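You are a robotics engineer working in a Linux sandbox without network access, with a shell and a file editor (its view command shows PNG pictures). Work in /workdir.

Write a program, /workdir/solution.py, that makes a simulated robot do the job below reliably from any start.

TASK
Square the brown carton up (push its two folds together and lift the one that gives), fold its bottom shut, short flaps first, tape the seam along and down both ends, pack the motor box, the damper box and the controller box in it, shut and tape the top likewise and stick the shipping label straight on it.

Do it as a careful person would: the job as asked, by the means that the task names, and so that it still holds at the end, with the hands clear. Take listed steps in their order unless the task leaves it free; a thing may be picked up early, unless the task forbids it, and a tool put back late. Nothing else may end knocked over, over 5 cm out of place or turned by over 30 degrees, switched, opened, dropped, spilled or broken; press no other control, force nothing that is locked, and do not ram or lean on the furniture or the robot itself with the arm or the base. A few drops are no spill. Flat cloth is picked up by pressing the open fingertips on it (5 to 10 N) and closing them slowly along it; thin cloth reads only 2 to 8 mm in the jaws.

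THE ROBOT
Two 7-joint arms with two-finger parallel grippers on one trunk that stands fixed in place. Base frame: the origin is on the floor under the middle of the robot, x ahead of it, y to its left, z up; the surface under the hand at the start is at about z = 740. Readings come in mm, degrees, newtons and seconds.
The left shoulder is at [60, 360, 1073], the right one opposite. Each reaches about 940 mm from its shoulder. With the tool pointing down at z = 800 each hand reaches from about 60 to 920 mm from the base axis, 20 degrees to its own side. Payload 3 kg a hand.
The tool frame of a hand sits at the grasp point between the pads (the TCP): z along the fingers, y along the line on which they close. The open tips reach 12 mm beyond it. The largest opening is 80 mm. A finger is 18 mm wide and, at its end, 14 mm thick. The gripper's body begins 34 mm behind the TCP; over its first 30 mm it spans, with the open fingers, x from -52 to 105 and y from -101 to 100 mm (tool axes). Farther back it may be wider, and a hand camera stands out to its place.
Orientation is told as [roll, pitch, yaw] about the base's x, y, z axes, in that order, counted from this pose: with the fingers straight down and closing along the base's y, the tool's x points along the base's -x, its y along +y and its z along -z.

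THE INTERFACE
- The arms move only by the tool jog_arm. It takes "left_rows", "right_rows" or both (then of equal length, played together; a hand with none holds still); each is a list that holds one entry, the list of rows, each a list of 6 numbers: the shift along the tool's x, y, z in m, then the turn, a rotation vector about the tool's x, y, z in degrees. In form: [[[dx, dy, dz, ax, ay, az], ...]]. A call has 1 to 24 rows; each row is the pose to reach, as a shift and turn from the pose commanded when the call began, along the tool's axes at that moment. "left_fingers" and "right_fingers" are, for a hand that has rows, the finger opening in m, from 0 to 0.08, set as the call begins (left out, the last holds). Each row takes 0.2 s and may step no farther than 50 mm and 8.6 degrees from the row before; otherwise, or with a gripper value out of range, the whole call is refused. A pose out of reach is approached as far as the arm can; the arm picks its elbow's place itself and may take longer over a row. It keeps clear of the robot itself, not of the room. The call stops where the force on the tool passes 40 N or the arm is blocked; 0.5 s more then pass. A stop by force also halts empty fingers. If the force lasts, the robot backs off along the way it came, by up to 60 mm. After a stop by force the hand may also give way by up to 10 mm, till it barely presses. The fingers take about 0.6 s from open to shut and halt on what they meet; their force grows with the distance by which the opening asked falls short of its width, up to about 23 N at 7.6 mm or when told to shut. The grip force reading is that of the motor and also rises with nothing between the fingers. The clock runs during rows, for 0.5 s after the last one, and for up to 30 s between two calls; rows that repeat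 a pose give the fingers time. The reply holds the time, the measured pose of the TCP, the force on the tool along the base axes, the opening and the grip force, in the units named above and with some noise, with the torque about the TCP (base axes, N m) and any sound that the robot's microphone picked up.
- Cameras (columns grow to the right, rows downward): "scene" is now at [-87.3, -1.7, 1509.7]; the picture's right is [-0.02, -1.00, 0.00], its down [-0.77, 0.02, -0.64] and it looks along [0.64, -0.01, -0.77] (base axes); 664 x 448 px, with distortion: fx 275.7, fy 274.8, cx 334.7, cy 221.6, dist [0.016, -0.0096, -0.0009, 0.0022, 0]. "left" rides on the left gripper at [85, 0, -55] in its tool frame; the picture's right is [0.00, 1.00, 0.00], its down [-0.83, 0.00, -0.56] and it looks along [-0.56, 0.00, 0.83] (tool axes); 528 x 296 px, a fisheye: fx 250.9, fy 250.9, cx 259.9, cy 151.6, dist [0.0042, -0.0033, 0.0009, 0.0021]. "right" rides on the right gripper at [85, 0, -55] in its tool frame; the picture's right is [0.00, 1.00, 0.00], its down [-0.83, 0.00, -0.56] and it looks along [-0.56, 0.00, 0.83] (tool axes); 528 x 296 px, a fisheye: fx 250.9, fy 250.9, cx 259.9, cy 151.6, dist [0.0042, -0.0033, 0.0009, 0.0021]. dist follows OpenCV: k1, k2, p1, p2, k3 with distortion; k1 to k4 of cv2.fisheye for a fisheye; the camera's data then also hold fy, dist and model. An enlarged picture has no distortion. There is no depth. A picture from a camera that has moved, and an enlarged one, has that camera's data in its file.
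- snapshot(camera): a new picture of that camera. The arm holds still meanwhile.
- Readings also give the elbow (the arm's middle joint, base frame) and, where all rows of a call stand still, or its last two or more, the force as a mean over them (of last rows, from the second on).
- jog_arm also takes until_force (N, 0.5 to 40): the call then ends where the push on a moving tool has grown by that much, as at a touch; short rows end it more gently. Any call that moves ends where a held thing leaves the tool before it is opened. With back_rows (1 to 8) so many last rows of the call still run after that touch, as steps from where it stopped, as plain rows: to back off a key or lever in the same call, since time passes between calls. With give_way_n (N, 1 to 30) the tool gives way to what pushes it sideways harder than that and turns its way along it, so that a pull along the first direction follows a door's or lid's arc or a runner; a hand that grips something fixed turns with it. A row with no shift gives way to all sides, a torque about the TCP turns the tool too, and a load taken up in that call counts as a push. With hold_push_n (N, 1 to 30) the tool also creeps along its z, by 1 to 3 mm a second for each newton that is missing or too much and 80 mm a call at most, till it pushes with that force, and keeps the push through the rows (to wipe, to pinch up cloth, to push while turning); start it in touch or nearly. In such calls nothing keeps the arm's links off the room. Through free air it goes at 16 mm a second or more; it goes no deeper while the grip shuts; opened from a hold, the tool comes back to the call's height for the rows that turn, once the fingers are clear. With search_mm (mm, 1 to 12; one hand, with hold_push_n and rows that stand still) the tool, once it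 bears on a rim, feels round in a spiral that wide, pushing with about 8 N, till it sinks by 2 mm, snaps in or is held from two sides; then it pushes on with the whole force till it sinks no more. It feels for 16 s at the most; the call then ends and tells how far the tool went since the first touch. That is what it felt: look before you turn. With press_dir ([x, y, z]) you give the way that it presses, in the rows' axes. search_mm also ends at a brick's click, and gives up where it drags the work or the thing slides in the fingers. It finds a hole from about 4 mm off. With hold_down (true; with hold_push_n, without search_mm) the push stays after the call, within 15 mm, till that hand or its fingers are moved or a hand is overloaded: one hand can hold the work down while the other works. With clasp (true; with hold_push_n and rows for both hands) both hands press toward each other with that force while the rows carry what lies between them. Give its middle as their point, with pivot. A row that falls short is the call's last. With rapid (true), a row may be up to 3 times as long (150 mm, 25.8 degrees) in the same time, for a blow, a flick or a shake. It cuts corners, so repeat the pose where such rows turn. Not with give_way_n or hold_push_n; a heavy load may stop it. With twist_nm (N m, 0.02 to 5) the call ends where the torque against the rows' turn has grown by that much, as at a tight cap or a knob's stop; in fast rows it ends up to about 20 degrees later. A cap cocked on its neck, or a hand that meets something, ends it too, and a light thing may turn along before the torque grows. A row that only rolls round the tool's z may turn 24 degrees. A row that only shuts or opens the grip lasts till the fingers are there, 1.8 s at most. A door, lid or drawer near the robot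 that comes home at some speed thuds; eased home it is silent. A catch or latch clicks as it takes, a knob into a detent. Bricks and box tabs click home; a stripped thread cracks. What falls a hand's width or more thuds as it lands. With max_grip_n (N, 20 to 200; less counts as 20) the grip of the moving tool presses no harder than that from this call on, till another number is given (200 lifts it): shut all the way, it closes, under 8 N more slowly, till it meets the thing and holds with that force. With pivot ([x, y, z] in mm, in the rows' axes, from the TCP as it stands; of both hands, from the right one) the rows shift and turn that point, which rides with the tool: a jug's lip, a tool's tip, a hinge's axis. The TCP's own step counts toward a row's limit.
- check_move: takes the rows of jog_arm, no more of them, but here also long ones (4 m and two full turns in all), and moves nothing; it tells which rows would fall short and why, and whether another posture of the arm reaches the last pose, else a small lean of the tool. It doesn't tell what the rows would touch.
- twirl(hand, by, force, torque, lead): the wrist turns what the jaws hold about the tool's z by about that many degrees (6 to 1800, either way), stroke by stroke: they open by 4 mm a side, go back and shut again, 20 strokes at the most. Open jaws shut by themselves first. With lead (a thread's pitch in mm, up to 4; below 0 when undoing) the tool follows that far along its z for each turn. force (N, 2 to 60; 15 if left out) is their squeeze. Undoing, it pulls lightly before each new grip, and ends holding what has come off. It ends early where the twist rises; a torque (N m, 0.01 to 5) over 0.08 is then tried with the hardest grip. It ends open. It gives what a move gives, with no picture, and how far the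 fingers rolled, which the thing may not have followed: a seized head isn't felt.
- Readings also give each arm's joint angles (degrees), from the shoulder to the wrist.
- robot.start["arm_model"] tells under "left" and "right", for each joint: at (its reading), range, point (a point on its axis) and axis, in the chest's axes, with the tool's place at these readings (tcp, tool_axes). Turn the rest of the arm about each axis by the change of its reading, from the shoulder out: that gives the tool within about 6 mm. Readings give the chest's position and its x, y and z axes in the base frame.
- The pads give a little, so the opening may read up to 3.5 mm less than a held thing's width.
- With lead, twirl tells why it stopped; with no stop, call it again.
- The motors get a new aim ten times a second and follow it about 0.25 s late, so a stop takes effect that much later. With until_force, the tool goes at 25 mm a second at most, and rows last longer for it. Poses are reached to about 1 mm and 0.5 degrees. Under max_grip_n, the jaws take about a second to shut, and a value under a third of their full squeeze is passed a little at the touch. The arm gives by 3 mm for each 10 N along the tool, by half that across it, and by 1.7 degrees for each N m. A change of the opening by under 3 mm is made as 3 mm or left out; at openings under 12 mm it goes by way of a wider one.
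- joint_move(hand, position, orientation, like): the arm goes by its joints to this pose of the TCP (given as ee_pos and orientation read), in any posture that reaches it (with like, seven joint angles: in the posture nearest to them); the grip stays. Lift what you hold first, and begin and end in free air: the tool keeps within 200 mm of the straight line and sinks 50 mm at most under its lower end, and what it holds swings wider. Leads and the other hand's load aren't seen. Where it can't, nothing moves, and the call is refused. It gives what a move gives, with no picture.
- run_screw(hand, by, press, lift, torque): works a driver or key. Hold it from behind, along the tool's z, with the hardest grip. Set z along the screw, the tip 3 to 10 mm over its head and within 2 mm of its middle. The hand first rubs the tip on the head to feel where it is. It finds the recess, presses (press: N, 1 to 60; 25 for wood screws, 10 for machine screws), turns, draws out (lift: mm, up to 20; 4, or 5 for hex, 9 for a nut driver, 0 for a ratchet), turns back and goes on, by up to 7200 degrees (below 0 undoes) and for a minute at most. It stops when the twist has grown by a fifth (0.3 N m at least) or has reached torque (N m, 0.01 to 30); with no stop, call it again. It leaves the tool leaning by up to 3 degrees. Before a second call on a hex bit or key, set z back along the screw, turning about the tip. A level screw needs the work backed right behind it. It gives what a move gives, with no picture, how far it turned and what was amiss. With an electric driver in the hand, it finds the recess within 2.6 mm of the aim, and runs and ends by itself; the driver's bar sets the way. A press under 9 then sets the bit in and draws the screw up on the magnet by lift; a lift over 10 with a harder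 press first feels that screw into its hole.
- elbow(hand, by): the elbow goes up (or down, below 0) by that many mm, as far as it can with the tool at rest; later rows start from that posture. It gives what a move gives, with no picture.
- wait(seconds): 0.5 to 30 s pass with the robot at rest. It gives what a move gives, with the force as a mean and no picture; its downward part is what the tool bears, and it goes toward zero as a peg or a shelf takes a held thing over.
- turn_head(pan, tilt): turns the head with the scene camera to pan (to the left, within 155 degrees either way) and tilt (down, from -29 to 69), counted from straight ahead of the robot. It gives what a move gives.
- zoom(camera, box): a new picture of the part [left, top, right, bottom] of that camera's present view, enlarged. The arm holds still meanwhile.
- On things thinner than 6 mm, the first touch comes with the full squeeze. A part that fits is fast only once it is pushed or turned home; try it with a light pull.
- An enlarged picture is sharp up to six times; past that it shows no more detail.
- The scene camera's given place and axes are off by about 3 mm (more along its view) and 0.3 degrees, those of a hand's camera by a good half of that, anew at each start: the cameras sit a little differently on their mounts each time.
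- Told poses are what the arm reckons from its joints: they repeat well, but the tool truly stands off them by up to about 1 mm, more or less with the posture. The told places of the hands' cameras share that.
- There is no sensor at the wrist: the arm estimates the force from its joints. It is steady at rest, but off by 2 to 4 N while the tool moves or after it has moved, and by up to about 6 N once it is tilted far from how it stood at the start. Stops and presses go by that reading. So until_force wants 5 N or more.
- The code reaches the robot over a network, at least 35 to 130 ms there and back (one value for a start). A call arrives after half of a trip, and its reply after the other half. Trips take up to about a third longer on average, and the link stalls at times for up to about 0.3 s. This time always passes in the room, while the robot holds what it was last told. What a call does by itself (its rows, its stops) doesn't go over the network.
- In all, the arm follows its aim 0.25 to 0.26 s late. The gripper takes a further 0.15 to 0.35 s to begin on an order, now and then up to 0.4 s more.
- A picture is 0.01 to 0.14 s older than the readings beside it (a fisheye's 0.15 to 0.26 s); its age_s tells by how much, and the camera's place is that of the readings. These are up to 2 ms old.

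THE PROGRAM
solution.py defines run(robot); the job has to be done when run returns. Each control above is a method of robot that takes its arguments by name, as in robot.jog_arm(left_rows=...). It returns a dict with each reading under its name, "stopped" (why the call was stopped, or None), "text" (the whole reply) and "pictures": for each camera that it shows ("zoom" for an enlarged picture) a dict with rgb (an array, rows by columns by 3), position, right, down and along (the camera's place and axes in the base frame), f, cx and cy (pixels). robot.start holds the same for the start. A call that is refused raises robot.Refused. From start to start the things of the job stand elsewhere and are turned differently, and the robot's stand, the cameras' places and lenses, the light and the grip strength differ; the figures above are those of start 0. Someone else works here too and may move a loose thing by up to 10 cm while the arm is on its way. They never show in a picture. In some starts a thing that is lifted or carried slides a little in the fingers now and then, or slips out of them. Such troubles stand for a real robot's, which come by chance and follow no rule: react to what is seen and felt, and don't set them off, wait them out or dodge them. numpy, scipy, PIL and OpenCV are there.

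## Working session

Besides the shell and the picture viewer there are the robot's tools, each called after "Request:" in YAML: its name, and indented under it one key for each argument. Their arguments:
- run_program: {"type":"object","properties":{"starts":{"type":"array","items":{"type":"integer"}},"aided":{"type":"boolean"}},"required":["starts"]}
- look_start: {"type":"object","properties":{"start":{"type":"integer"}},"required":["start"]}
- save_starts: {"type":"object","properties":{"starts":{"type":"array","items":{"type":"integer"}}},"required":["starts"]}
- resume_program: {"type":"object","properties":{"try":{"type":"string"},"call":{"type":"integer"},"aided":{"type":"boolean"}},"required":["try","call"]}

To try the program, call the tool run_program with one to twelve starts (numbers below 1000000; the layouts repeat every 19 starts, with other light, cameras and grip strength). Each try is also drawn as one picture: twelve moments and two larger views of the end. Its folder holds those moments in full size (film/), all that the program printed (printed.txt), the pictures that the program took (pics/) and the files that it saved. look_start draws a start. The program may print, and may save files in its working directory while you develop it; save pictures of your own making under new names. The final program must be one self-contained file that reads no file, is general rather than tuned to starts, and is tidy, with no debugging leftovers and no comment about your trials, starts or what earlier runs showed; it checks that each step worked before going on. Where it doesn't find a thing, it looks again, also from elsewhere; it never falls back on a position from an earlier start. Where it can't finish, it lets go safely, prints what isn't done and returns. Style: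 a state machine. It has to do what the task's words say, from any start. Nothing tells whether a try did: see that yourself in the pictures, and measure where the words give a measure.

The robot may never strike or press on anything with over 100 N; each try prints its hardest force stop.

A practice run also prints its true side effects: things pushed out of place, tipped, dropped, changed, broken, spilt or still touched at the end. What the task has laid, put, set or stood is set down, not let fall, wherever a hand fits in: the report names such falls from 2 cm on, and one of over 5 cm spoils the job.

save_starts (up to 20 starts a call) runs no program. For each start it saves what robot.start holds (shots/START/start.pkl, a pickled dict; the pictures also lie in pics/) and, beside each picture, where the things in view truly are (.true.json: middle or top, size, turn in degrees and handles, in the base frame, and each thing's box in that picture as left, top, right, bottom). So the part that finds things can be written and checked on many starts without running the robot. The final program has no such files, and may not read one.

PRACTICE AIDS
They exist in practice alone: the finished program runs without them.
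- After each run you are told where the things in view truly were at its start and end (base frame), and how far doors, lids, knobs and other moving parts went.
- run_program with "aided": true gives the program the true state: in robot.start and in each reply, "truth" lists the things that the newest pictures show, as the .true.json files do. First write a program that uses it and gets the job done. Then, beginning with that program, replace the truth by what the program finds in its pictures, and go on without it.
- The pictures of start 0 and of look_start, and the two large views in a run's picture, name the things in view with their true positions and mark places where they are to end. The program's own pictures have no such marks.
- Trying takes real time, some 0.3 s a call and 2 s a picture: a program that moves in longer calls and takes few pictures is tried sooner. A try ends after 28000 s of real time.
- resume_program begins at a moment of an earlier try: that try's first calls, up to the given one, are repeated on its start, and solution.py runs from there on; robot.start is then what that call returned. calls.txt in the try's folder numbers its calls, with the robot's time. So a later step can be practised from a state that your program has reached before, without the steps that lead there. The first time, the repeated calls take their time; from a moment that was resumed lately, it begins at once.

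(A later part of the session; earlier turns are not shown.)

```bash
cd /workdir && cat src/f_plans.py src/g_eyes.py
```

```text
# ---------------------------------------------------------------- choosing places

@dataclass
class Plan:
    """The telling poses of a piece of work, and the shapes that the carton takes in it."""
    moves: list
    shapes: list = field(default_factory=list)
    opening: float = 80
    margin: float = 25

    def points(self):
        return np.vstack([hand_points(pose, self.opening) for _, pose in self.moves]
                         + [shape.points() for shape in self.shapes])

    def rating(self, things, to_beat=-np.inf):
        """Above 0 the work can be done; at 40 the joints are at ease and the margin is kept."""
        rating = 40 * min(1, clearance(self.points(), things) / self.margin)
        for hand, pose in self.moves:
            if rating <= to_beat:
                break
            joints, marks = postures(hand, pose)
            if not len(marks):
                return -100
            wrist_room = clearance(wrist_points(hand, pose, joints[marks.argmax()]), things) - WRIST_RADIUS
            rating = min(rating, marks.max(), wrist_room)
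        return rating


def choose(options, plan_of, things, cost=lambda option: 0):
    """The option whose rating less its cost is highest, and that rating."""
    best, best_rating, best_score = None, -np.inf, -np.inf
    for option in sorted(options, key=cost):
        if 40 - cost(option) <= best_score:
            break
        rating = plan_of(option).rating(things, best_score + cost(option))
        if rating - cost(option) > best_score:
            best, best_rating, best_score = option, rating, rating - cost(option)
    return best, best_rating


def squaring_plan(carton):
    square = replace(carton, shear=85)
    moves = ([("right", raising_pose(carton, shear, push)) for shear, push in ((2, -14), (45, 0), (135, 0))]
             + [("left", backing_pose(carton, shear, 10)) for shear in (2, 90)]
             + [("left", lifting_pose(square, back)) for back in (0, 50)])
    return Plan(moves, [replace(carton, shear=shear) for shear in (2, 90, 115, 138)])


def folding_plan(site):
    cartons = replace(site, stance=BOTTOM_UP), replace(site, stance=UPRIGHT)
    moves = [(hand, short_flap_pose(carton, hand, *key))
             for carton in cartons for hand in HANDS for key in ((0, 100, 15, 20), (100, 52, 25))]
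    return Plan(moves + [("left", pinching_pose(carton, 50)) for carton in cartons], list(cartons))


def rolled_site(site, stance):
    return replace(site, stance=stance, yaw=min(site.yaw, 8))


def packing_carton(site):
    return replace(rolled_site(site, UPRIGHT), left=-40, right=-40)


def working_plan(site):
    """Taping, turning over and packing, which all happen at one place."""
    first, second = replace(site, stance=BOTTOM_UP), replace(site, stance=UPRIGHT)
    on_end, opened = rolled_site(site, ON_END), replace(rolled_site(site, UPRIGHT), left=-80, right=-80)
    moves = []
    for carton in (second, first):
        moves += [("right", taping_pose(carton, *key)) for key in
                  ((-160, -20, 45), (-130, -48, 70), (-120, 8, 50), (150, 35), (135, -50))]
        moves += [("left", pose) for pose in
                  (seam_holding_pose(carton, 0), side_holding_pose(carton, 0), pinching_pose(carton, 50))]
    for hand in HANDS:
        moves += [(hand, clasping_pose(carton, hand, roll, *key)) for key in ((0, 10), (20, 50))
                  for carton, roll in ((first, 0), (rolled_site(site, BOTTOM_UP), 90), (on_end, 0), (on_end, 90))]
        moves += [(hand, long_flap_pose(first, hand, 86)), (hand, long_flap_pose(opened, hand, -62)),
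                  (hand, spreading_pose(opened, hand, 80, 55))]
    moves += [("left", pinching_pose(replace(first, yaw=-45), 50))]
    return Plan(moves, [opened, on_end] + [replace(first, yaw=yaw) for yaw in (site.yaw, -10, -35, -60)])


def choose_sites(carton, bench, things):
    """Where to square the carton, where to tape it, and how to turn it for its short flaps."""
    options = [Carton(x, y, yaw, BOTTOM_UP) for x in np.arange(bench.front + 145, 680, 20)
               for y in range(-280, -60, 20) for yaw in range(10, 36, 5)]
    taping, taping_rating = choose(options, working_plan, things, lambda site: 0.02 * (site.y + 280))
    folding, folding_rating = choose([replace(taping, yaw=yaw) for yaw in (-35, -45, -55, -65, -75)],
                                     folding_plan, things, lambda site: -0.1 * site.yaw)
    options = [replace(carton, x=x, y=y, yaw=yaw) for x in np.arange(bench.front + 100, 680, 20)
               for y in range(-320, 20, 20) for yaw in (-105, -95, -85, -75)]
    squaring, squaring_rating = choose(
        options + [carton], squaring_plan, things,
        lambda site: 0.02 * (site.y + 320) + 0.02 * site.offset(carton) + 0.2 * abs(site.yaw - carton.yaw)
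        + 8 * (site is not carton))
    if min(taping_rating, folding_rating, squaring_rating) < -5:
        raise Trouble("there is no room to work on the table")
    return squaring, folding, taping


def choose_pressing(hand, way, things, spots):
    """Where on the flat carton a hand best presses to slide it, and how it is turned; and a rating."""
    def plan(option):
        return Plan([(hand, pressing_pose(carton, *option)) for carton in way], opening=0, margin=20)

    return choose(list(product(spots, range(0, 360, 30))), plan, things, lambda option: 5 * spots.index(option[0]))


def choose_tipping(carton, site, things):
    def plan(option):
        return Plan([("left", pose) for pose in tipping_way(carton, *option, site)[1:5]], opening=0, margin=40)

    options = product(product((0, -40, -80), (0, 30, 60)), (0, 20, 40))
    option, _ = choose(options, plan, things, lambda option: 0.1 * np.hypot(*option[0]) + 0.1 * option[1])
    return tipping_way(carton, *option, site)


def taking_plan(hand, box, hold):
    poses = [shifted(box_grip(box, *hold), lift * Z) for lift in (0, 45, 90)]
    return Plan([(hand, pose) for pose in poses], opening=jaw_opening(box), margin=12)


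def choose_taking(hand, box, things):
    """A hand's best hold on a box, by its middle if that will do: the box turned to suit, the hold and a rating."""
    options = [(turned, hold) for turned in box.quarter_turns() if turned.width < 72
               for hold in [(0, 0, 10), (0, turned.length / 2 - 14, 7)]
               + [(lean, 14 - turned.length / 2, 7) for lean in (0, 25, 45)]]
    (turned, hold), rating = choose(
        options, lambda option: taking_plan(hand, *option), things,
        lambda option: 0.1 * option[1][0] + 8 * bool(option[1][1]) + 12 * (option[0].width > option[0].length))
    return turned, hold, rating


def carrying_way(hand, box, spot, hold, things):
    """A hand's way with a box from over one place to over another, high enough for what lies between."""
    grip = box_grip(box, *hold)
    for lift in (70, 110, 200, 280):
        start, end = shifted(grip, lift * Z), shifted(box_grip(spot, *hold), lift * Z)
        way = [start] + swinging(hand, start, end, grip)
        hands = [hand_points(between(a, b, share)) for a, b in zip(way, way[1:]) for share in (0, 0.5)]
        boxes = [box.toward(spot, share).points() + lift * Z for share in np.linspace(0, 1, 13)]
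        if clearance(np.vstack(hands + boxes), things) > 10:
            break
    return way


def bump(pose, opening, things):
    """A post at the place where a hand that was stopped most likely met something."""
    x, y, z = min(hand_points(pose, opening), key=lambda point: clearance(point[None], things))
    return Block(x, y, 0, 10, 10, z - TABLE + 10)


def jaw_opening(box):
    return min(80, box.width + 22)


def packing_grip(name, box, carton, things):
    """The right hand's best hold on a box that is to be packed: the box turned to suit, and a rating."""
    def plan(turned):
        pose = box_grip(turned, *BERTHS[name].hold)
        poses = [pose, shifted(pose, 95 * Z)] + packing_way(name, turned, carton)[:4]
        return Plan([("right", pose) for pose in poses], opening=jaw_opening(box), margin=12)

    return choose(box.lengthwise(), plan, things + [carton])


def choose_raking(box, bench, things, least):
    """The shortest push after which the jaws get at a box: the hand, its hold, the box before and after; or None."""
    def jaw_room(goal):
        grips = [box_grip(turned) for turned in replace(box, x=goal.x, y=goal.y).lengthwise()]
        return max(clearance(hand_points(grip, jaw_opening(box)), things) for grip in grips)

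    room = min(0, clearance(box.points(), things))
    pushes = [(start, start.moved(way * start.e)) for way in range(30, 160, 15) for start in box.quarter_turns()]
    pushes = [(start, goal) for start, goal in pushes if bench.holds(goal) and all(
        clearance(start.toward(goal, share).points(), things) > room + 8 * share for share in (0.3, 0.6, 1))]
    holds = [(lean, aside, 0) for lean in (0, 15, 30, 42) for aside in (0, 10, -10)]
    holds += [(0, 0, twist) for twist in (45, 90, 135, 180, -45, -90, -135)]
    for start, goal in sorted(pushes, key=lambda push: -min(12, jaw_room(push[1]))):
        def plan(option):
            hand, hold = option
            poses = [raking_pose(start, *hold, 4, back) for back in (60, 30, 0)]
            poses += [raking_pose(start.toward(goal, share), *hold) for share in (0.5, 1)]
            return Plan([(hand, pose) for pose in poses], opening=0, margin=10)

        option, rating = choose(product(HANDS, holds), plan, things,
                                lambda option: np.abs(option[1]) @ (0.1, 0.4, 0) + 6 * bool(option[1][2]))
        if rating > least:
            return *option, start, goal
    return None


def choose_pinch(label, things):
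    def plan(pinch):
        keys = (40, 3), (90, 20), (48, 150)
        return Plan([("right", peeling_pose(label, pinch, *key)) for key in keys], opening=36, margin=15)

    options = [Pinch(pitch, *way) for pitch in (45, 52, 60) for way in ((1, 0), (-1, 0), (-1, 30))]
    return choose(options, plan, things, lambda pinch: 0.8 * (pinch.pitch - 45) + 0.5 * pinch.slew)[0]


# ---------------------------------------------------------------- seeing

CAMERA_PLACE = np.array([85.0, 0, -55])
CAMERA_AXES = np.array([[0, 1, 0], [-0.827, 0, -0.562], [-0.562, 0, 0.827]])
CARTON, TAPE, GUN, LABEL = "carton", "tape", "tape gun", "shipping label"

# Hue, its tolerance and least strength, counted from the colour of the table.
TINTS = {CARTON: (-58, 11, 0.24), TAPE: (-60, 9, 0.6), GUN: (-8, 13, 0.5), "motor box": (133, 22, 0.25),
         "damper box": (-80, 10, 0.48), "controller box": (-143, 22, 0.33)}


class Lost(Trouble):
    """A thing is not where it was looked for."""


class View:
    """A picture without distortion, and where it was taken from."""

    def __init__(self, picture, table_tint=None):
        self.origin = np.array(picture["position"])
        self.axes = np.array([picture["right"], picture["down"], picture["along"]])
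        self.f, self.centre = picture["f"], np.array([picture["cx"], picture["cy"]])
        levels = np.log(cv2.GaussianBlur(picture["rgb"].astype(np.float32), (0, 0), 0.8) + 4)
        self.light = levels[..., 1]
        self.pixels = np.dstack(np.indices(self.light.shape)[::-1])
        tint = levels[..., [0, 2]] - levels[..., [1]]
        self.table_tint = self.find_table_tint(tint) if table_tint is None else table_tint
        red, blue = np.moveaxis(tint - self.table_tint, 2, 0)
        self.hue, self.strength = np.degrees(np.arctan2(blue, red)), np.hypot(red, blue)

    def find_table_tint(self, tint):
        """Of the greys at table height the table's is the bluest."""
        greys = tint[self.within((400, 800), (-600, 200)) & (np.abs(tint).max(2) < 0.3)]
        if len(greys) < 500:
            raise Lost("the table is not in view")
        blueness = greys[:, 1] - greys[:, 0]
        return np.median(greys[np.abs(blueness - np.percentile(blueness, 75)) < 0.04], axis=0)

    def project(self, points):
        rays = (points - self.origin) @ self.axes.T
        return rays[..., :2] / np.maximum(rays[..., 2:], 5) * self.f + self.centre

    def lift(self, pixels, up=0):
        """The points at a height over the table that pixels show."""
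        rays = (pixels - self.centre) / self.f @ self.axes[:2] + self.axes[2]
        return self.origin + rays * (TABLE + up - self.origin[2]) / np.minimum(rays[..., 2:], -1e-3)

    def within(self, xs, ys, up=0):
        x, y, _ = np.moveaxis(self.lift(self.pixels, up), 2, 0)
        return (x > xs[0]) & (x < xs[1]) & (y > ys[0]) & (y < ys[1])

    def scale(self, point):
        return self.f / ((point - self.origin) @ self.axes[2])

    def cover(self, solids):
        """The pixels that some convex solids would cover."""
        mask = np.zeros(self.light.shape, np.uint8)
        for solid in solids:
            cv2.fillConvexPoly(mask, cv2.convexHull((self.project(solid) * 16).astype(np.int32)), 1, shift=4)
        return mask

    def tinted(self, name):
        hue, tolerance, strength = TINTS[name]
        return (np.abs(wrap(self.hue - hue)) < tolerance) & (self.strength > strength)

    def table(self):
        return self.strength < 0.05

    def white(self):
        return (self.strength < 0.22) & (self.light > np.percentile(self.light[self.table()], 60) + 0.25)

    def clue(self, name, where=True, convex=False):
        """For each pixel: 1 where it shows the thing, -1 where it does not, 0 where it may hide it."""
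        if name == LABEL:
            return np.where(closed(self.white() & where, 5), 1, -1).astype(np.float32)
        own, plain = self.tinted(name), self.strength < TINTS[name][2]
        own &= where
        if convex or name in BOX_SIZES:
            own = filled(own & largest_patch(closed(opened(own, 2), self.f // 25)))
            plain |= self.tinted(CARTON)
        return np.where(own, 1, np.where(plain, -1, 0)).astype(np.float32)

    def carton_clue(self, expected):
        """Tape may be on the carton or on a roll beside it; what is packed or stuck on is part of the carton."""
        clue = self.clue(CARTON, convex=expected.sealed)
        if expected.stance == UPRIGHT:
            clue[binary_fill_holes(clue > 0)] = 1
        if not expected.sealed:
            clue[opened(self.tinted(TAPE), 5)] = 0
        return clue


def closed(mask, size):
    return cv2.morphologyEx(mask.astype(np.uint8), cv2.MORPH_CLOSE, np.ones((int(size),) * 2)) > 0


def opened(mask, size):
    return cv2.morphologyEx(mask.astype(np.uint8), cv2.MORPH_OPEN, np.ones((int(size),) * 2)) > 0


def largest_patch(mask):
    _, patches, stats, _ = cv2.connectedComponentsWithStats(mask.astype(np.uint8), connectivity=4)
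    return patches == 1 + stats[1:, cv2.CC_STAT_AREA].argmax() if len(stats) > 1 else mask


def filled(mask):
    hull = np.zeros(mask.shape, np.uint8)
    if mask.any():
        cv2.fillConvexPoly(hull, cv2.convexHull(cv2.findNonZero(mask.astype(np.uint8))), 1)
    return hull > 0


class Fit:
    """Matches a thing's outline to the clues in some views."""

    def __init__(self, name, views, clues=None):
        self.name, self.views = name, views
        self.clues = [cv2.GaussianBlur(clue, (0, 0), 1.2) for clue in clues or [view.clue(name) for view in views]]

    def score(self, thing):
        solids = thing.solids()
        return sum(float(cv2.multiply(clue, view.cover(solids), dtype=cv2.CV_32F).sum())
                   for view, clue in zip(self.views, self.clues))

    def improve(self, thing, steps, halvings):
        """Pattern search over some of a thing's fields."""
        best = self.score(thing)
        for scale in 0.5 ** np.arange(halvings + 1):
            for _ in range(12):
                before = best
                for (name, step), sign in product(steps.items(), (1, -1)):
                    trial = replace(thing, **{name: getattr(thing, name) + sign * step * scale})
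                    score = self.score(trial)
                    if score > best + 2 * step * scale:
                        thing, best = trial, score
                if best == before:
                    break
        return thing

    def best(self, guesses, steps, halvings):
        rough = [self.improve(guess, steps, 1) for guess in guesses]
        return self.improve(max(rough, key=self.score), steps, halvings)

    def match(self, thing):
        """The share of the telling pixels in and near the outline that agree with it, in the worst view."""
        shares = []
        for view, clue in zip(self.views, self.clues):
            cover = view.cover(thing.solids())
            near = cv2.dilate(cover, np.ones((3, 3)), iterations=int(np.sqrt(cover.sum()) / 12)) > cover
            inside = clue[cover > 0]
            agreed, against = (inside > 0.3).sum(), (inside < -0.3).sum() + (clue[near] > 0.3).sum()
            shares.append(agreed / max(agreed + against, 0.3 * cover.sum(), 1))
        return min(shares)

    def checked(self, thing, least):
        if self.match(thing) < least:
            raise Lost(f"the {self.name} is not to be seen")
        return thing


def density(view, mask, size):
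    """The share of a mask in a square of some size on the table, round each pixel."""
    return cv2.blur(mask.astype(np.float32), (int(size * view.scale(np.array([600, -150, TABLE]))),) * 2)


def peak(view, values, up):
    return view.lift(view.pixels.reshape(-1, 2)[values.argmax()], up)[:2]


def see_bench(view):
    table = opened(view.table() & ~view.white() & view.within((200, 1100), (-800, 500)), 3)
    table &= largest_patch(closed(table | opened(view.tinted(CARTON), 9), 7))
    x, y, _ = view.lift(view.pixels[table]).T
    front, left = np.percentile(x, 0.3) - 2, np.percentile(y, 99.7) + 4
    white = opened(view.white(), 3)
    border = white & ~np.roll(white, -1, axis=0) & np.roll(view.table() & ~white, -4, axis=0)
    foot = view.lift(view.pixels[border & view.within((front + 300, front + 600), (left - 780, left - 220))])
    if len(foot) < 50:
        raise Lost("the leaflet is not to be seen")
    lines = [(yaw, depth) for yaw in np.arange(-15, 15.5, 1) for depth in (foot @ heading(yaw))[::5]]
    yaw, depth = max(lines, key=lambda line: (np.abs(foot @ heading(line[0]) - line[1]) < 4).sum())
    ends = np.percentile(foot[np.abs(foot @ heading(yaw) - depth) < 5] @ heading(yaw + 90), (1, 99))
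    middle = depth * heading(yaw) + ends.mean() * heading(yaw + 90)
    return Bench(front, left, Block(*middle[:2], yaw, 0, max(420, 830 - np.ptp(ends)), 265))


def on_bench(view, bench, up):
    return view.within((bench.front - 40, bench.front + 560), (bench.left - 980, bench.left + 110), up)


def spot(name, view, bench):
    """Find the gun, the label or a box anywhere on the table."""
    clue = view.clue(name, on_bench(view, bench, 30))
    if name == LABEL:
        dark = view.light < np.median(view.light[view.table()]) - 0.4
        place = peak(view, density(view, clue > 0, 65) ** 2 * density(view, dark & view.table(), 150), 75)
        guesses = [Label(*place, yaw) for yaw in (140, 180, 220)]
    elif name == GUN:
        place = peak(view, density(view, clue > 0, 65), 55)
        guesses = [Gun(*(place - along * heading(yaw)[:2]), yaw) for yaw in range(-60, 61, 30) for along in (36, -89)]
    else:
        place = peak(view, density(view, clue > 0, 70), 25)
        guesses = [Block(*place, yaw, *BOX_SIZES[name]) for yaw in (0, 45, 90, 135)]
    fit = Fit(name, [view], [clue])
    return fit.checked(fit.best(guesses, dict(x=8, y=8, yaw=10), 3), 0.5)


def see(name, view, expected):
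    """Measure the gun, the label or a box from near by."""
    near = view.within((expected.x - 200, expected.x + 200), (expected.y - 110, expected.y + 110), 40)
    fit = Fit(name, [view], [view.clue(name, near)])
    guesses = [replace(expected, yaw=expected.yaw + angle) for angle in (0, -15, 15)]
    return fit.checked(fit.best(guesses, dict(x=4, y=4, yaw=4), 4), 0.75)


def spot_carton(view, bench, expected):
    """Find the carton anywhere on the table, in one of some expected shapes."""
    card = opened(view.tinted(CARTON) & ~view.tinted(TAPE), 3)
    patch = largest_patch(card & on_bench(view, bench, 0))
    if patch.sum() < 500:
        raise Lost("the carton is not to be seen")
    guesses = []
    for carton, angle in product(expected, (0, -30, 30)):
        carton = replace(carton, yaw=carton.yaw + angle)
        outline = carton.blocks()[0]
        shift = view.lift(view.pixels[patch].mean(0), outline.height / 2) - outline.at()
        guesses.append(carton.moved(shift))
    fit = Fit(CARTON, [view], [view.carton_clue(expected[-1])])
    return fit.checked(fit.best(guesses, dict(x=16, y=16, yaw=8), 3), 0.7)


def see_carton(views, expected):
    """Measure the carton from two sides; it should be much like one of those expected."""
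    fit = Fit(CARTON, views, [view.carton_clue(expected[-1]) for view in views])
    steps = dict(x=6, y=6, yaw=3)
    carton = fit.best(expected, steps, 1)
    if carton.shear > 2 and carton.stance != ON_END:
        steps["shear"] = 4
    if carton.stance in (BOTTOM_UP, UPRIGHT) and not carton.sealed:
        steps.update(left=8, right=8)
        for flap in ("left", "right", "near", "far"):
            carton = max((replace(carton, **{flap: getattr(carton, flap) + change}) for change in range(-90, 91, 15)),
                         key=lambda trial: fit.score(trial) - 8 * abs(getattr(trial, flap) - getattr(carton, flap)))
    return fit.checked(fit.improve(carton, steps, 4), 0.85)


def see_tape(views, carton):
    """Whether tape covers the seam, the near end in the first view and the far end in the last.

    Each stretch of it is redder than the card beside it.
    """
    def redness(view, along, across, up):
        patch = view.cover([carton.spread(grid(along, across, carton.rim + np.array(up)))]) > 0
        return np.median(view.strength[patch] * cos(view.hue[patch])) if patch.any() else np.nan

    def taped(view, along, up):
        bare = np.mean([redness(view, along, across, up) for across in ((36, 60), (-60, -36))])
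        return redness(view, along, (-8, 8), up) > bare + 0.08

    seam = all(any(taped(view, (along, along + 20), (2,)) for view in views) for along in range(-100, 100, 20))
    return seam and all(taped(view, (end * (LONG / 2 + CARD),), up)
                        for view, end in ((views[0], -1), (views[-1], 1)) for up in ((-12, -24), (-24, -36)))


def see_label(views, carton):
    """Measure the label on top of the carton, if it is there."""
    tops = [view.cover(carton.part(0, 0, LONG + 10, SHORT + 20, 0, carton.rim).solids()) > 0 for view in views]
    fit = Fit(LABEL, views, [np.where(filled(opened(view.white() & top, 3)), 1, -1).astype(np.float32)
                             for view, top in zip(views, tops)])
    label = fit.improve(stuck_label(carton), dict(x=8, y=8, yaw=4), 4)
    return label if fit.match(label) > 0.6 else None


def see_packed(name, views, carton):
    """Whether a few square centimetres of a box's colour show in the carton's mouth."""
    mouth = carton.part(0, 0, LONG, SHORT, 0, carton.rim).solids()
    return any((opened(view.tinted(name), 3) * view.cover(mouth)).sum() > 300 * view.scale(carton.at(up=50)) ** 2
               for view in views)


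class Eyes:
    """Takes enlarged pictures of places in the room."""

    def __init__(self, robot, arms):
        self.robot, self.arms = robot, arms
        self.cameras = robot.start["pictures"]
        self.table_tints = {}
        self.scene_error = np.zeros(3)

    def close_up(self, name, point, radius):
        camera = self.cameras[name]
        if name in HANDS:
            origin, axes = self.arms.pose(name)
            ray = CAMERA_AXES @ (axes.T @ (point - origin) - CAMERA_PLACE)
            pixel = unit(ray[:2]) * np.arccos(unit(ray)[2])
            reach = radius / np.linalg.norm(ray)
        else:
            ray = np.array([camera["right"], camera["down"], camera["along"]]) @ (point - camera["position"])
            pixel, reach = ray[:2] / ray[2], radius / ray[2]
        corners = camera["f"] * (pixel + [[-reach], [reach]]) + (camera["cx"], camera["cy"])
        box = np.clip(corners, 0, np.array(camera["rgb"].shape[1::-1]) - 1)
        picture = self.robot.zoom(camera=name, box=box.astype(int).ravel().tolist())["pictures"]["zoom"]
        view = View(picture, self.table_tints.get(name))
        self.table_tints[name] = view.table_tint
        if name == "scene":
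            view.origin -= self.scene_error
        return view

    def overview(self):
        return self.close_up("scene", np.array([620, -180, TABLE]), 450)
```

```bash
cd /workdir && sed -n 1,400p src/h_job.py
```

```text
# ---------------------------------------------------------------- the job

STEPS = ["square the carton", "fold the bottom shut", "tape the bottom", "turn the carton upright",
         *[f"pack the {name}" for name in BOX_SIZES], "fold the top shut", "tape the top", "stick the label on"]
TRIES = 8


class Job:
    """The state machine. Each state is a method that ends with a look at the work; what is seen picks the next."""

    def __init__(self, robot):
        self.robot = robot
        self.arms = Arms(robot)
        self.eyes = Eyes(robot, self.arms)
        self.bench = None
        self.carton = Carton(0, 0, -95, LYING, 2)
        self.outcome = None
        self.things, self.bumps, self.views = {}, [], []
        self.squaring_site = self.folding_site = self.taping_site = self.gun_home = None
        self.put_back = None
        self.tries, self.jammed = 0, False
        self.done = set()

    def run(self, state):
        visits = Counter()
        while state and visits[state, len(self.done)] < TRIES:
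            visits[state, len(self.done)] += 1
            self.tries = visits[state, len(self.done)]
            try:
                state()
                state = self.next_state()
            except Exception as trouble:
                print(f"{state.__name__}: {trouble}")
                if isinstance(trouble, Slip):
                    self.put_back = None
                self.let_go()
                state = self.survey
        self.let_go()
        missing = [step for step in STEPS if step not in self.done]
        print("Not done: " + ", ".join(missing) if missing else "All done.")

    def next_state(self):
        carton = self.carton
        if "tape the top" in self.done:
            if "stick the label on" in self.done:
                return None
            return self.rub_label if see_label(self.views, carton) else self.lay_label
        if self.boxes_in(self.needed_room()):
            return self.clear_table
        if carton.stance == LYING:
            if abs(carton.shear - 90) < 14:
                self.done.add("square the carton")
                return self.stand_carton
            return self.square if self.can_square() else self.slide_carton
        if carton.stance == UPRIGHT:
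            self.done.add("turn the carton upright")
            if self.loose_boxes():
                return self.spread_flaps if max(carton.left, carton.right) > -28 else self.pack
        elif "tape the bottom" in self.done:
            return self.roll_over
        if min(carton.near, carton.far) < 60:
            if self.jammed or max(carton.left, carton.right) > 7:
                return self.spread_flaps if self.stands_at(self.taping_site) else self.turn_for_long_flaps
            if min(carton.left, carton.right) < -22:
                return self.raise_flaps
            return self.fold_short_flaps if self.stands_at(self.folding_site) else self.turn_for_short_flaps
        if min(carton.left, carton.right) < 32:
            return self.fold_long_flaps if self.stands_at(self.taping_site) else self.turn_for_long_flaps
        self.done.add("fold the top shut" if carton.stance == UPRIGHT else "fold the bottom shut")
        return self.tape

    def stands_at(self, site):
        return self.carton.offset(site) < 18 and abs(self.carton.yaw - site.yaw) < 5

    def can_square(self):
        things = self.obstacles(*BOX_SIZES)
        return squaring_plan(self.carton).rating(things) > min(20, squaring_plan(self.squaring_site).rating(things) - 8)

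    def loose_boxes(self):
        return [name for name in BOX_SIZES if f"pack the {name}" not in self.done]

    def boxes_in(self, room):
        return [name for name in BOX_SIZES if name in self.things and self.things[name].distance(room) < 12]

    def needed_room(self):
        return self.squaring_room() if self.carton.stance == LYING else self.working_room()

    def working_room(self):
        """The room near the table that taping, turning over and packing will take."""
        points = np.vstack([working_plan(self.taping_site).points(), hand_points(gun_grip(self.gun_home), 50)])
        return points[points[:, 2] < TABLE + 70]

    def squaring_room(self):
        """The room near the table that sliding the flat carton, squaring it and standing it up will take."""
        carton = self.carton
        site = carton if carton.shear > 20 or self.can_square() else self.squaring_site
        standing = replace(site, stance=BOTTOM_UP, shear=90)
        points = [standing.toward(self.folding_site, share).points() for share in (0, 0.5, 1)]
        points += [carton.toward(site, share).points() for share in (0, 0.33, 0.67)]
        if "square the carton" in self.done or abs(carton.shear - 90) < 14:
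            points += [hand_points(lifting_pose(carton, back)) for back in (0, 50)]
        else:
            points.append(squaring_plan(site).points())
        points = np.vstack(points)
        return points[points[:, 2] < TABLE + 70]

    def obstacles(self, *without):
        return [self.bench, *self.bumps] + [thing for name, thing in self.things.items() if name not in without]

    # ------------------------------------------------------------ getting there and away

    def safe_height(self):
        top = max(carton.blocks()[0].height for carton in self.shapes()[:2])
        return TABLE + max(260, top + 90)

    def overheads(self, hand, pose):
        """Poses at a safe height over another, drawn in towards the shoulder more and more."""
        high = shifted(pose, Z * max(0, self.safe_height() - hand_points(pose)[:, 2].min()))
        inward = heading(bearing(SHOULDER[hand] - pose[0]))
        options = [shifted(high, inward * way) for way in range(0, 260, 25)]
        return [option for option in options
                if Plan([(hand, option)], margin=80).rating([self.bench], 10) > 10] or options

    def approach(self, hand, pose, then=None):
        self.arms.travel(hand, self.overheads(hand, pose)[::2], then or pose)

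    def innermost_first(self, point):
        """The order in which the hands can take up places on either side of a point."""
        return sorted(HANDS, key=lambda hand: SIDE[hand] * (self.arms.aim[hand][0] - point)[1])

    def approach_both(self, pose_of, first, then):
        for hand in self.innermost_first(self.carton.at()):
            self.approach(hand, pose_of(self.carton, hand, *first), pose_of(self.carton, hand, *then))

    def rise(self, *hands):
        """Lift hands out of the work."""
        ways = {}
        for hand in hands:
            pose, top = self.arms.aim[hand], self.overheads(hand, self.arms.aim[hand])[0]
            ways[hand] = [shifted(pose, Z * (top[0] - pose[0])[2] * 0.6), top]
        self.arms.glide(**ways)

    def let_go(self):
        """Put back what is held, open the hands and take them to rest."""
        def withdraw(hand):
            fingers = self.arms.aim[hand][1][:, 2]
            self.arms.grip(hand, self.arms.width(hand) + 20)
            if fingers[2] > -0.7:
                self.arms.shift(hand, -50 * fingers, step=15)
            self.rise(hand)

        steps = [self.put_back] if self.put_back else []
        self.put_back = None
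        steps += [lambda hand=hand: withdraw(hand) for hand in HANDS
                  if self.arms.aim[hand][0][2] < self.safe_height() - 1]
        steps += [lambda hand=hand: self.arms.rest(hand) for hand in HANDS]
        for step in steps:
            try:
                step()
            except (Trouble, self.robot.Refused) as trouble:
                print(f"letting go: {trouble}")

    # ------------------------------------------------------------ looking

    def view(self, hand, point, distance, azimuths, pulls=(0, 60, 120)):
        """Bring a hand's camera over a point, as near to the first of some sides as suits the arm."""
        def pose(azimuth, pull, sink):
            inward = heading(bearing(SHOULDER[hand] - point))
            return viewing_pose(point + pull * inward, distance - sink, azimuth)

        (azimuth, pull, sink), _ = choose(
            list(product(azimuths, pulls, (0, 60))), lambda option: Plan([(hand, pose(*option))]), [self.bench],
            lambda option: 0.25 * abs(option[0] - azimuths[0]) + 0.2 * (option[1] + option[2]))
        self.arms.travel(hand, [pose(azimuth + SIDE[hand] * more, pull, sink) for more in (0, 15, 30)])

    def overviews(self):
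        """Views of the table: the scene camera's and, as long as more are wanted, the hands'."""
        self.arms.rest(*HANDS)
        yield self.eyes.overview()
        for hand, ahead, across in (("left", 200, 180), ("right", 250, 600), ("right", 200, 300)):
            point = np.array([self.bench.front + ahead, self.bench.left - across, TABLE])
            self.view(hand, point, 520, [SIDE[hand] * side for side in (100, 130, 160)])
            picture = self.eyes.close_up(hand, point, 420)
            self.arms.rest(hand)
            yield picture

    def look_round(self):
        """Find the carton and the loose things, wherever they are."""
        wanted = [CARTON, GUN, LABEL] + self.loose_boxes()
        for picture in self.overviews():
            self.bench = self.bench or see_bench(picture)
            for name in list(wanted):
                try:
                    if name == CARTON:
                        self.carton, self.outcome = spot_carton(picture, self.bench, self.shapes()), None
                    else:
                        self.things[name] = spot(name, picture, self.bench)
                    wanted.remove(name)
                except Lost:
                    pass
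            if not wanted:
                break
        if self.carton.stance == UPRIGHT:
            wanted += self.boxes_in(self.carton.spread(grid(range(-80, 81, 20), (-40, 0, 40), (10,))))
        self.things = {name: thing for name, thing in self.things.items() if name not in wanted}
        if CARTON in wanted or wanted and self.taping_site is None:
            raise Lost("not to be found: " + ", ".join(wanted))

    def found(self, name):
        if name not in self.things:
            raise Lost(f"the {name} is not to be found")
        return self.things[name]

    def shapes(self):
        """What the carton may be like: as the work in hand is to leave it, or as it was last seen."""
        shapes = [self.outcome, self.carton] if self.outcome else [self.carton]
        if self.carton.stance == LYING:
            shapes += [replace(self.carton, shear=shear) for shear in (2, 25, 45, 65, 88) if shear != self.carton.shear]
        return shapes

    def look_at_carton(self):
        """Measure the carton with both hand cameras."""
        outline = self.shapes()[0].blocks()[0]
        middle = outline.at(up=outline.height / 2)
        for hand in self.innermost_first(middle):
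            self.view(hand, middle, 440, [SIDE[hand] * side for side in (100, 115, 130, 145, 85)])
        self.views = [self.eyes.close_up(hand, middle, 240) for hand in HANDS]
        self.carton, self.outcome = see_carton(self.views, self.shapes()), None

    def look_down_at(self, hand, name, pose):
        """Measure a thing from above the pose that is to take it."""
        hover = shifted(pose, 150 * Z)
        self.approach(hand, hover, pose)
        self.arms.move(hand, hover, grip=80)
        expected = self.things[name]
        picture = self.eyes.close_up(hand, expected.at(up=40), 190 if name == GUN else 110)
        self.things[name] = seen = see(name, picture, expected)
        if seen.offset(expected) > 20 or abs(seen.yaw - expected.yaw) > 15:
            raise Trouble(f"the {name} has moved")
        return seen

    # ------------------------------------------------------------ boxes

    def reach_for(self, name, hand, pose, opening):
        """Go the last of the way to a box warily. A place where the hand is stopped is avoided from then on."""
        try:
            self.arms.move(hand, pose, step=8, mode=WARY)
        except Trouble:
            self.bumps.append(bump(self.arms.aim[hand], opening, self.obstacles(name) + [self.carton]))
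            raise

    def take_box(self, hand, name, box, hold):
        self.things[name] = box
        box = self.look_down_at(hand, name, box_grip(box, *hold))
        grip = box_grip(box, *hold)
        self.arms.move(hand, shifted(grip, 40 * Z), grip=jaw_opening(box))
        self.reach_for(name, hand, grip, jaw_opening(box))
        if abs(self.arms.grip(hand, 0) - box.width) > 7:
            raise Trouble(f"the {name} is not in the hand")
        return grip

    def release_box(self, hand, box):
        self.arms.grip(hand, box.width + 13)
        self.arms.shift(hand, 20 * Z, step=8)
        self.bumps = []

    def park(self, names, room):
        """Move one of some boxes, or else one that hems them in, out of the room that is needed now."""
        span = range(-100, 101, 25)
        near = np.vstack([self.things[name].spread(grid(span, span, (0,))) for name in names])
        neighbours = [name for name in self.boxes_in(near) if name not in names]
        for least, (boxes, kept_free) in product((16, 4), ((names, room), (neighbours, np.vstack([room, near])))):
            if (any(self.carry_off(name, kept_free, least) for name in boxes)
                    or any(self.nudge(name, least) for name in boxes)):
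                return
        raise Trouble("a box is hemmed in")

    def carry_off(self, name, room, least):
        """Carry a box out of some room, if that can be done; best to where it is handy later."""
        things = self.obstacles(name) + [self.carton]
        ways = [(hand, *choose_taking(hand, self.things[name], things)) for hand in ("right", "left")]
        ways = sorted((way for way in ways if way[3] > least), key=lambda way: -min(25, way[3]))
        later = np.vstack([room, self.working_room()])
        demands = (later, 25, 42, True), (later, 16, 30, True), (later, 16, 30, False), (room, 10, 30, False)
        for demand, (hand, box, hold, _) in product(demands, ways):
            spot = self.free_spot(name, hand, box, hold, *demand)
            if spot:
                self.carry(name, hand, box, hold, spot)
                return True
        return False

    def free_spot(self, name, hand, box, hold, room, least, apart, handy):
        bench, things = self.bench, self.obstacles(name) + [self.carton]
        packing = packing_carton(self.taping_site), self.obstacles(name)
        others = [self.things[other] for other in BOX_SIZES if other in self.things and other != name]
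        spots = [replace(box, x=x, y=y, yaw=yaw) for x in bench.front + np.arange(40, 420, 15)
                 for y in bench.left - np.arange(30, 880, 15) for yaw in range(-135, 181, 45)
                 if hand == "right" or y > -150]
        spots.sort(key=lambda spot: spot.offset(box) + 0.2 * abs(wrap(spot.yaw - box.yaw)))
        for spot in spots:
            outline = spot.points()
            if (bench.holds(spot) and spot.distance(room) > 22 and clearance(outline, others) > apart
                    and clearance(outline, things) > 14 and taking_plan(hand, spot, hold).rating(things, least) > least
                    and (not handy or packing_grip(name, spot, *packing)[1] > 22)):
                return spot
        return None

    def carry(self, name, hand, box, hold, spot):
        self.arms.rest(OTHER[hand])
        grip, goal = self.take_box(hand, name, box, hold), box_grip(spot, *hold)
        way = carrying_way(hand, self.things[name], spot, hold, self.obstacles(name) + [self.carton])
        self.put_back = lambda: self.arms.move(hand, way[0], grip, step=15)
        self.arms.move(hand, *way, shifted(goal, 12 * Z), step=25)
        self.arms.move(hand, goal, step=4)
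        self.put_back = None
        self.release_box(hand, spot)
        self.things[name] = spot
        self.rise(hand)

    def nudge(self, name, least):
        """Push a box that the jaws cannot get at away from what hems it in, if that can be done."""
        arms = self.arms
        raking = choose_raking(self.things[name], self.bench, self.obstacles(name) + [self.carton], least)
        if raking is None:
            return False
        hand, hold, start, goal = raking
        arms.rest(OTHER[hand])
        error = self.look_down_at(hand, name, raking_pose(start, *hold)).at() - start.at()
        start, goal = start.moved(error), goal.moved(error)
        arms.move(hand, raking_pose(start, *hold, 4, 60), grip=0)
        self.reach_for(name, hand, raking_pose(start, *hold, 4), 0)
        self.reach_for(name, hand, raking_pose(goal, *hold), 0)
        arms.move(hand, raking_pose(goal, *hold, 5), raking_pose(goal, *hold, 5, 40), step=10)
        self.things[name] = replace(self.things[name], x=goal.x, y=goal.y)
        self.rise(hand)
        self.look_down_at(hand, name, raking_pose(goal, *hold))
        return True

    # ------------------------------------------------------------ states

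    def survey(self):
        """Find everything anew. The first time, true the scene camera by the hands' and share out the table."""
        self.look_round()
        rough = self.carton
        self.look_at_carton()
        if self.taping_site is None:
            self.eyes.scene_error += np.clip(rough.at(SHORT / 2) - self.carton.at(SHORT / 2), -20, 20)
            carton, self.bench = self.carton, None
            self.look_round()
            self.carton, self.gun_home = carton, self.things[GUN]
            self.squaring_site, self.folding_site, self.taping_site = choose_sites(
                carton, self.bench, self.obstacles(*BOX_SIZES))

    def clear_table(self):
        room = self.needed_room()
        self.park(self.boxes_in(room), room)
        if not self.boxes_in(room):
            self.look_at_carton()

    def slide_carton(self):
        """Bring the flat carton to where both hands can get at its folds; one hand only if the other cannot reach."""
        arms, carton, site, things = self.arms, self.carton, self.squaring_site, self.obstacles()
        way = [carton.toward(site, share) for share in (0, 0.33, 0.67, 1)]
        holds = {"left": choose_pressing("left", way, things, [(-75, -25), (-40, -40), (-60, -90), (0, -90)]),
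                 "right": choose_pressing("right", way, things, [(215, -25), (185, 25)])}
        if min(rating for _, rating in holds.values()) < 8:
            way = [carton.moved(share * (site.at(SHORT / 2) - carton.at(SHORT / 2))) for share in (0, 0.4, 0.8)]
            holds = {"right": choose_pressing("right", way, things, [(75, -25), (120, -25)])}
            arms.rest("left")

        def pressing(*keys):
            return {hand: [pressing_pose(place, *hold, up) for place, up in keys] for hand, (hold, _) in holds.items()}

        for hand in self.innermost_first(carton.at(SHORT / 2)):
            if hand in holds:
                self.approach(hand, *pressing((carton, 0))[hand])
        arms.glide(**pressing((carton, 80), (carton, 12)), grip=0)
        arms.glide(**pressing((carton, -5)), step=4)
        self.outcome = way[-1]
        arms.glide(**pressing(*[(place, -5) for place in way[1:]]), step=10, swing=2.5)
        arms.glide(**pressing((way[-1], 15)), step=6)
        self.rise(*holds)
        self.look_at_carton()

    def square(self):
        """Push the two folds together, lift the one that gives and swing it past square."""
        arms, carton, start = self.arms, self.carton, self.carton.shear

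        def raising(*keys):
            return [raising_pose(carton, *key) for key in keys]

        poses = {"left": backing_pose(carton, start, 10), "right": raising_pose(carton, start, -14)}
        for hand in self.innermost_first(carton.at(SHORT / 2)):
            self.approach(hand, poses[hand])
        arms.glide(left=[backing_pose(carton, start, 10, up) for up in (100, 25)],
                   right=raising((start, -14, 100), (start, -14, 25)), grip=80)
        arms.glide(left=[backing_pose(carton, start, 10)], right=raising((start, -14)), step=5, mode=WARY)
        arms.move("left", backing_pose(carton, start), step=5)
```

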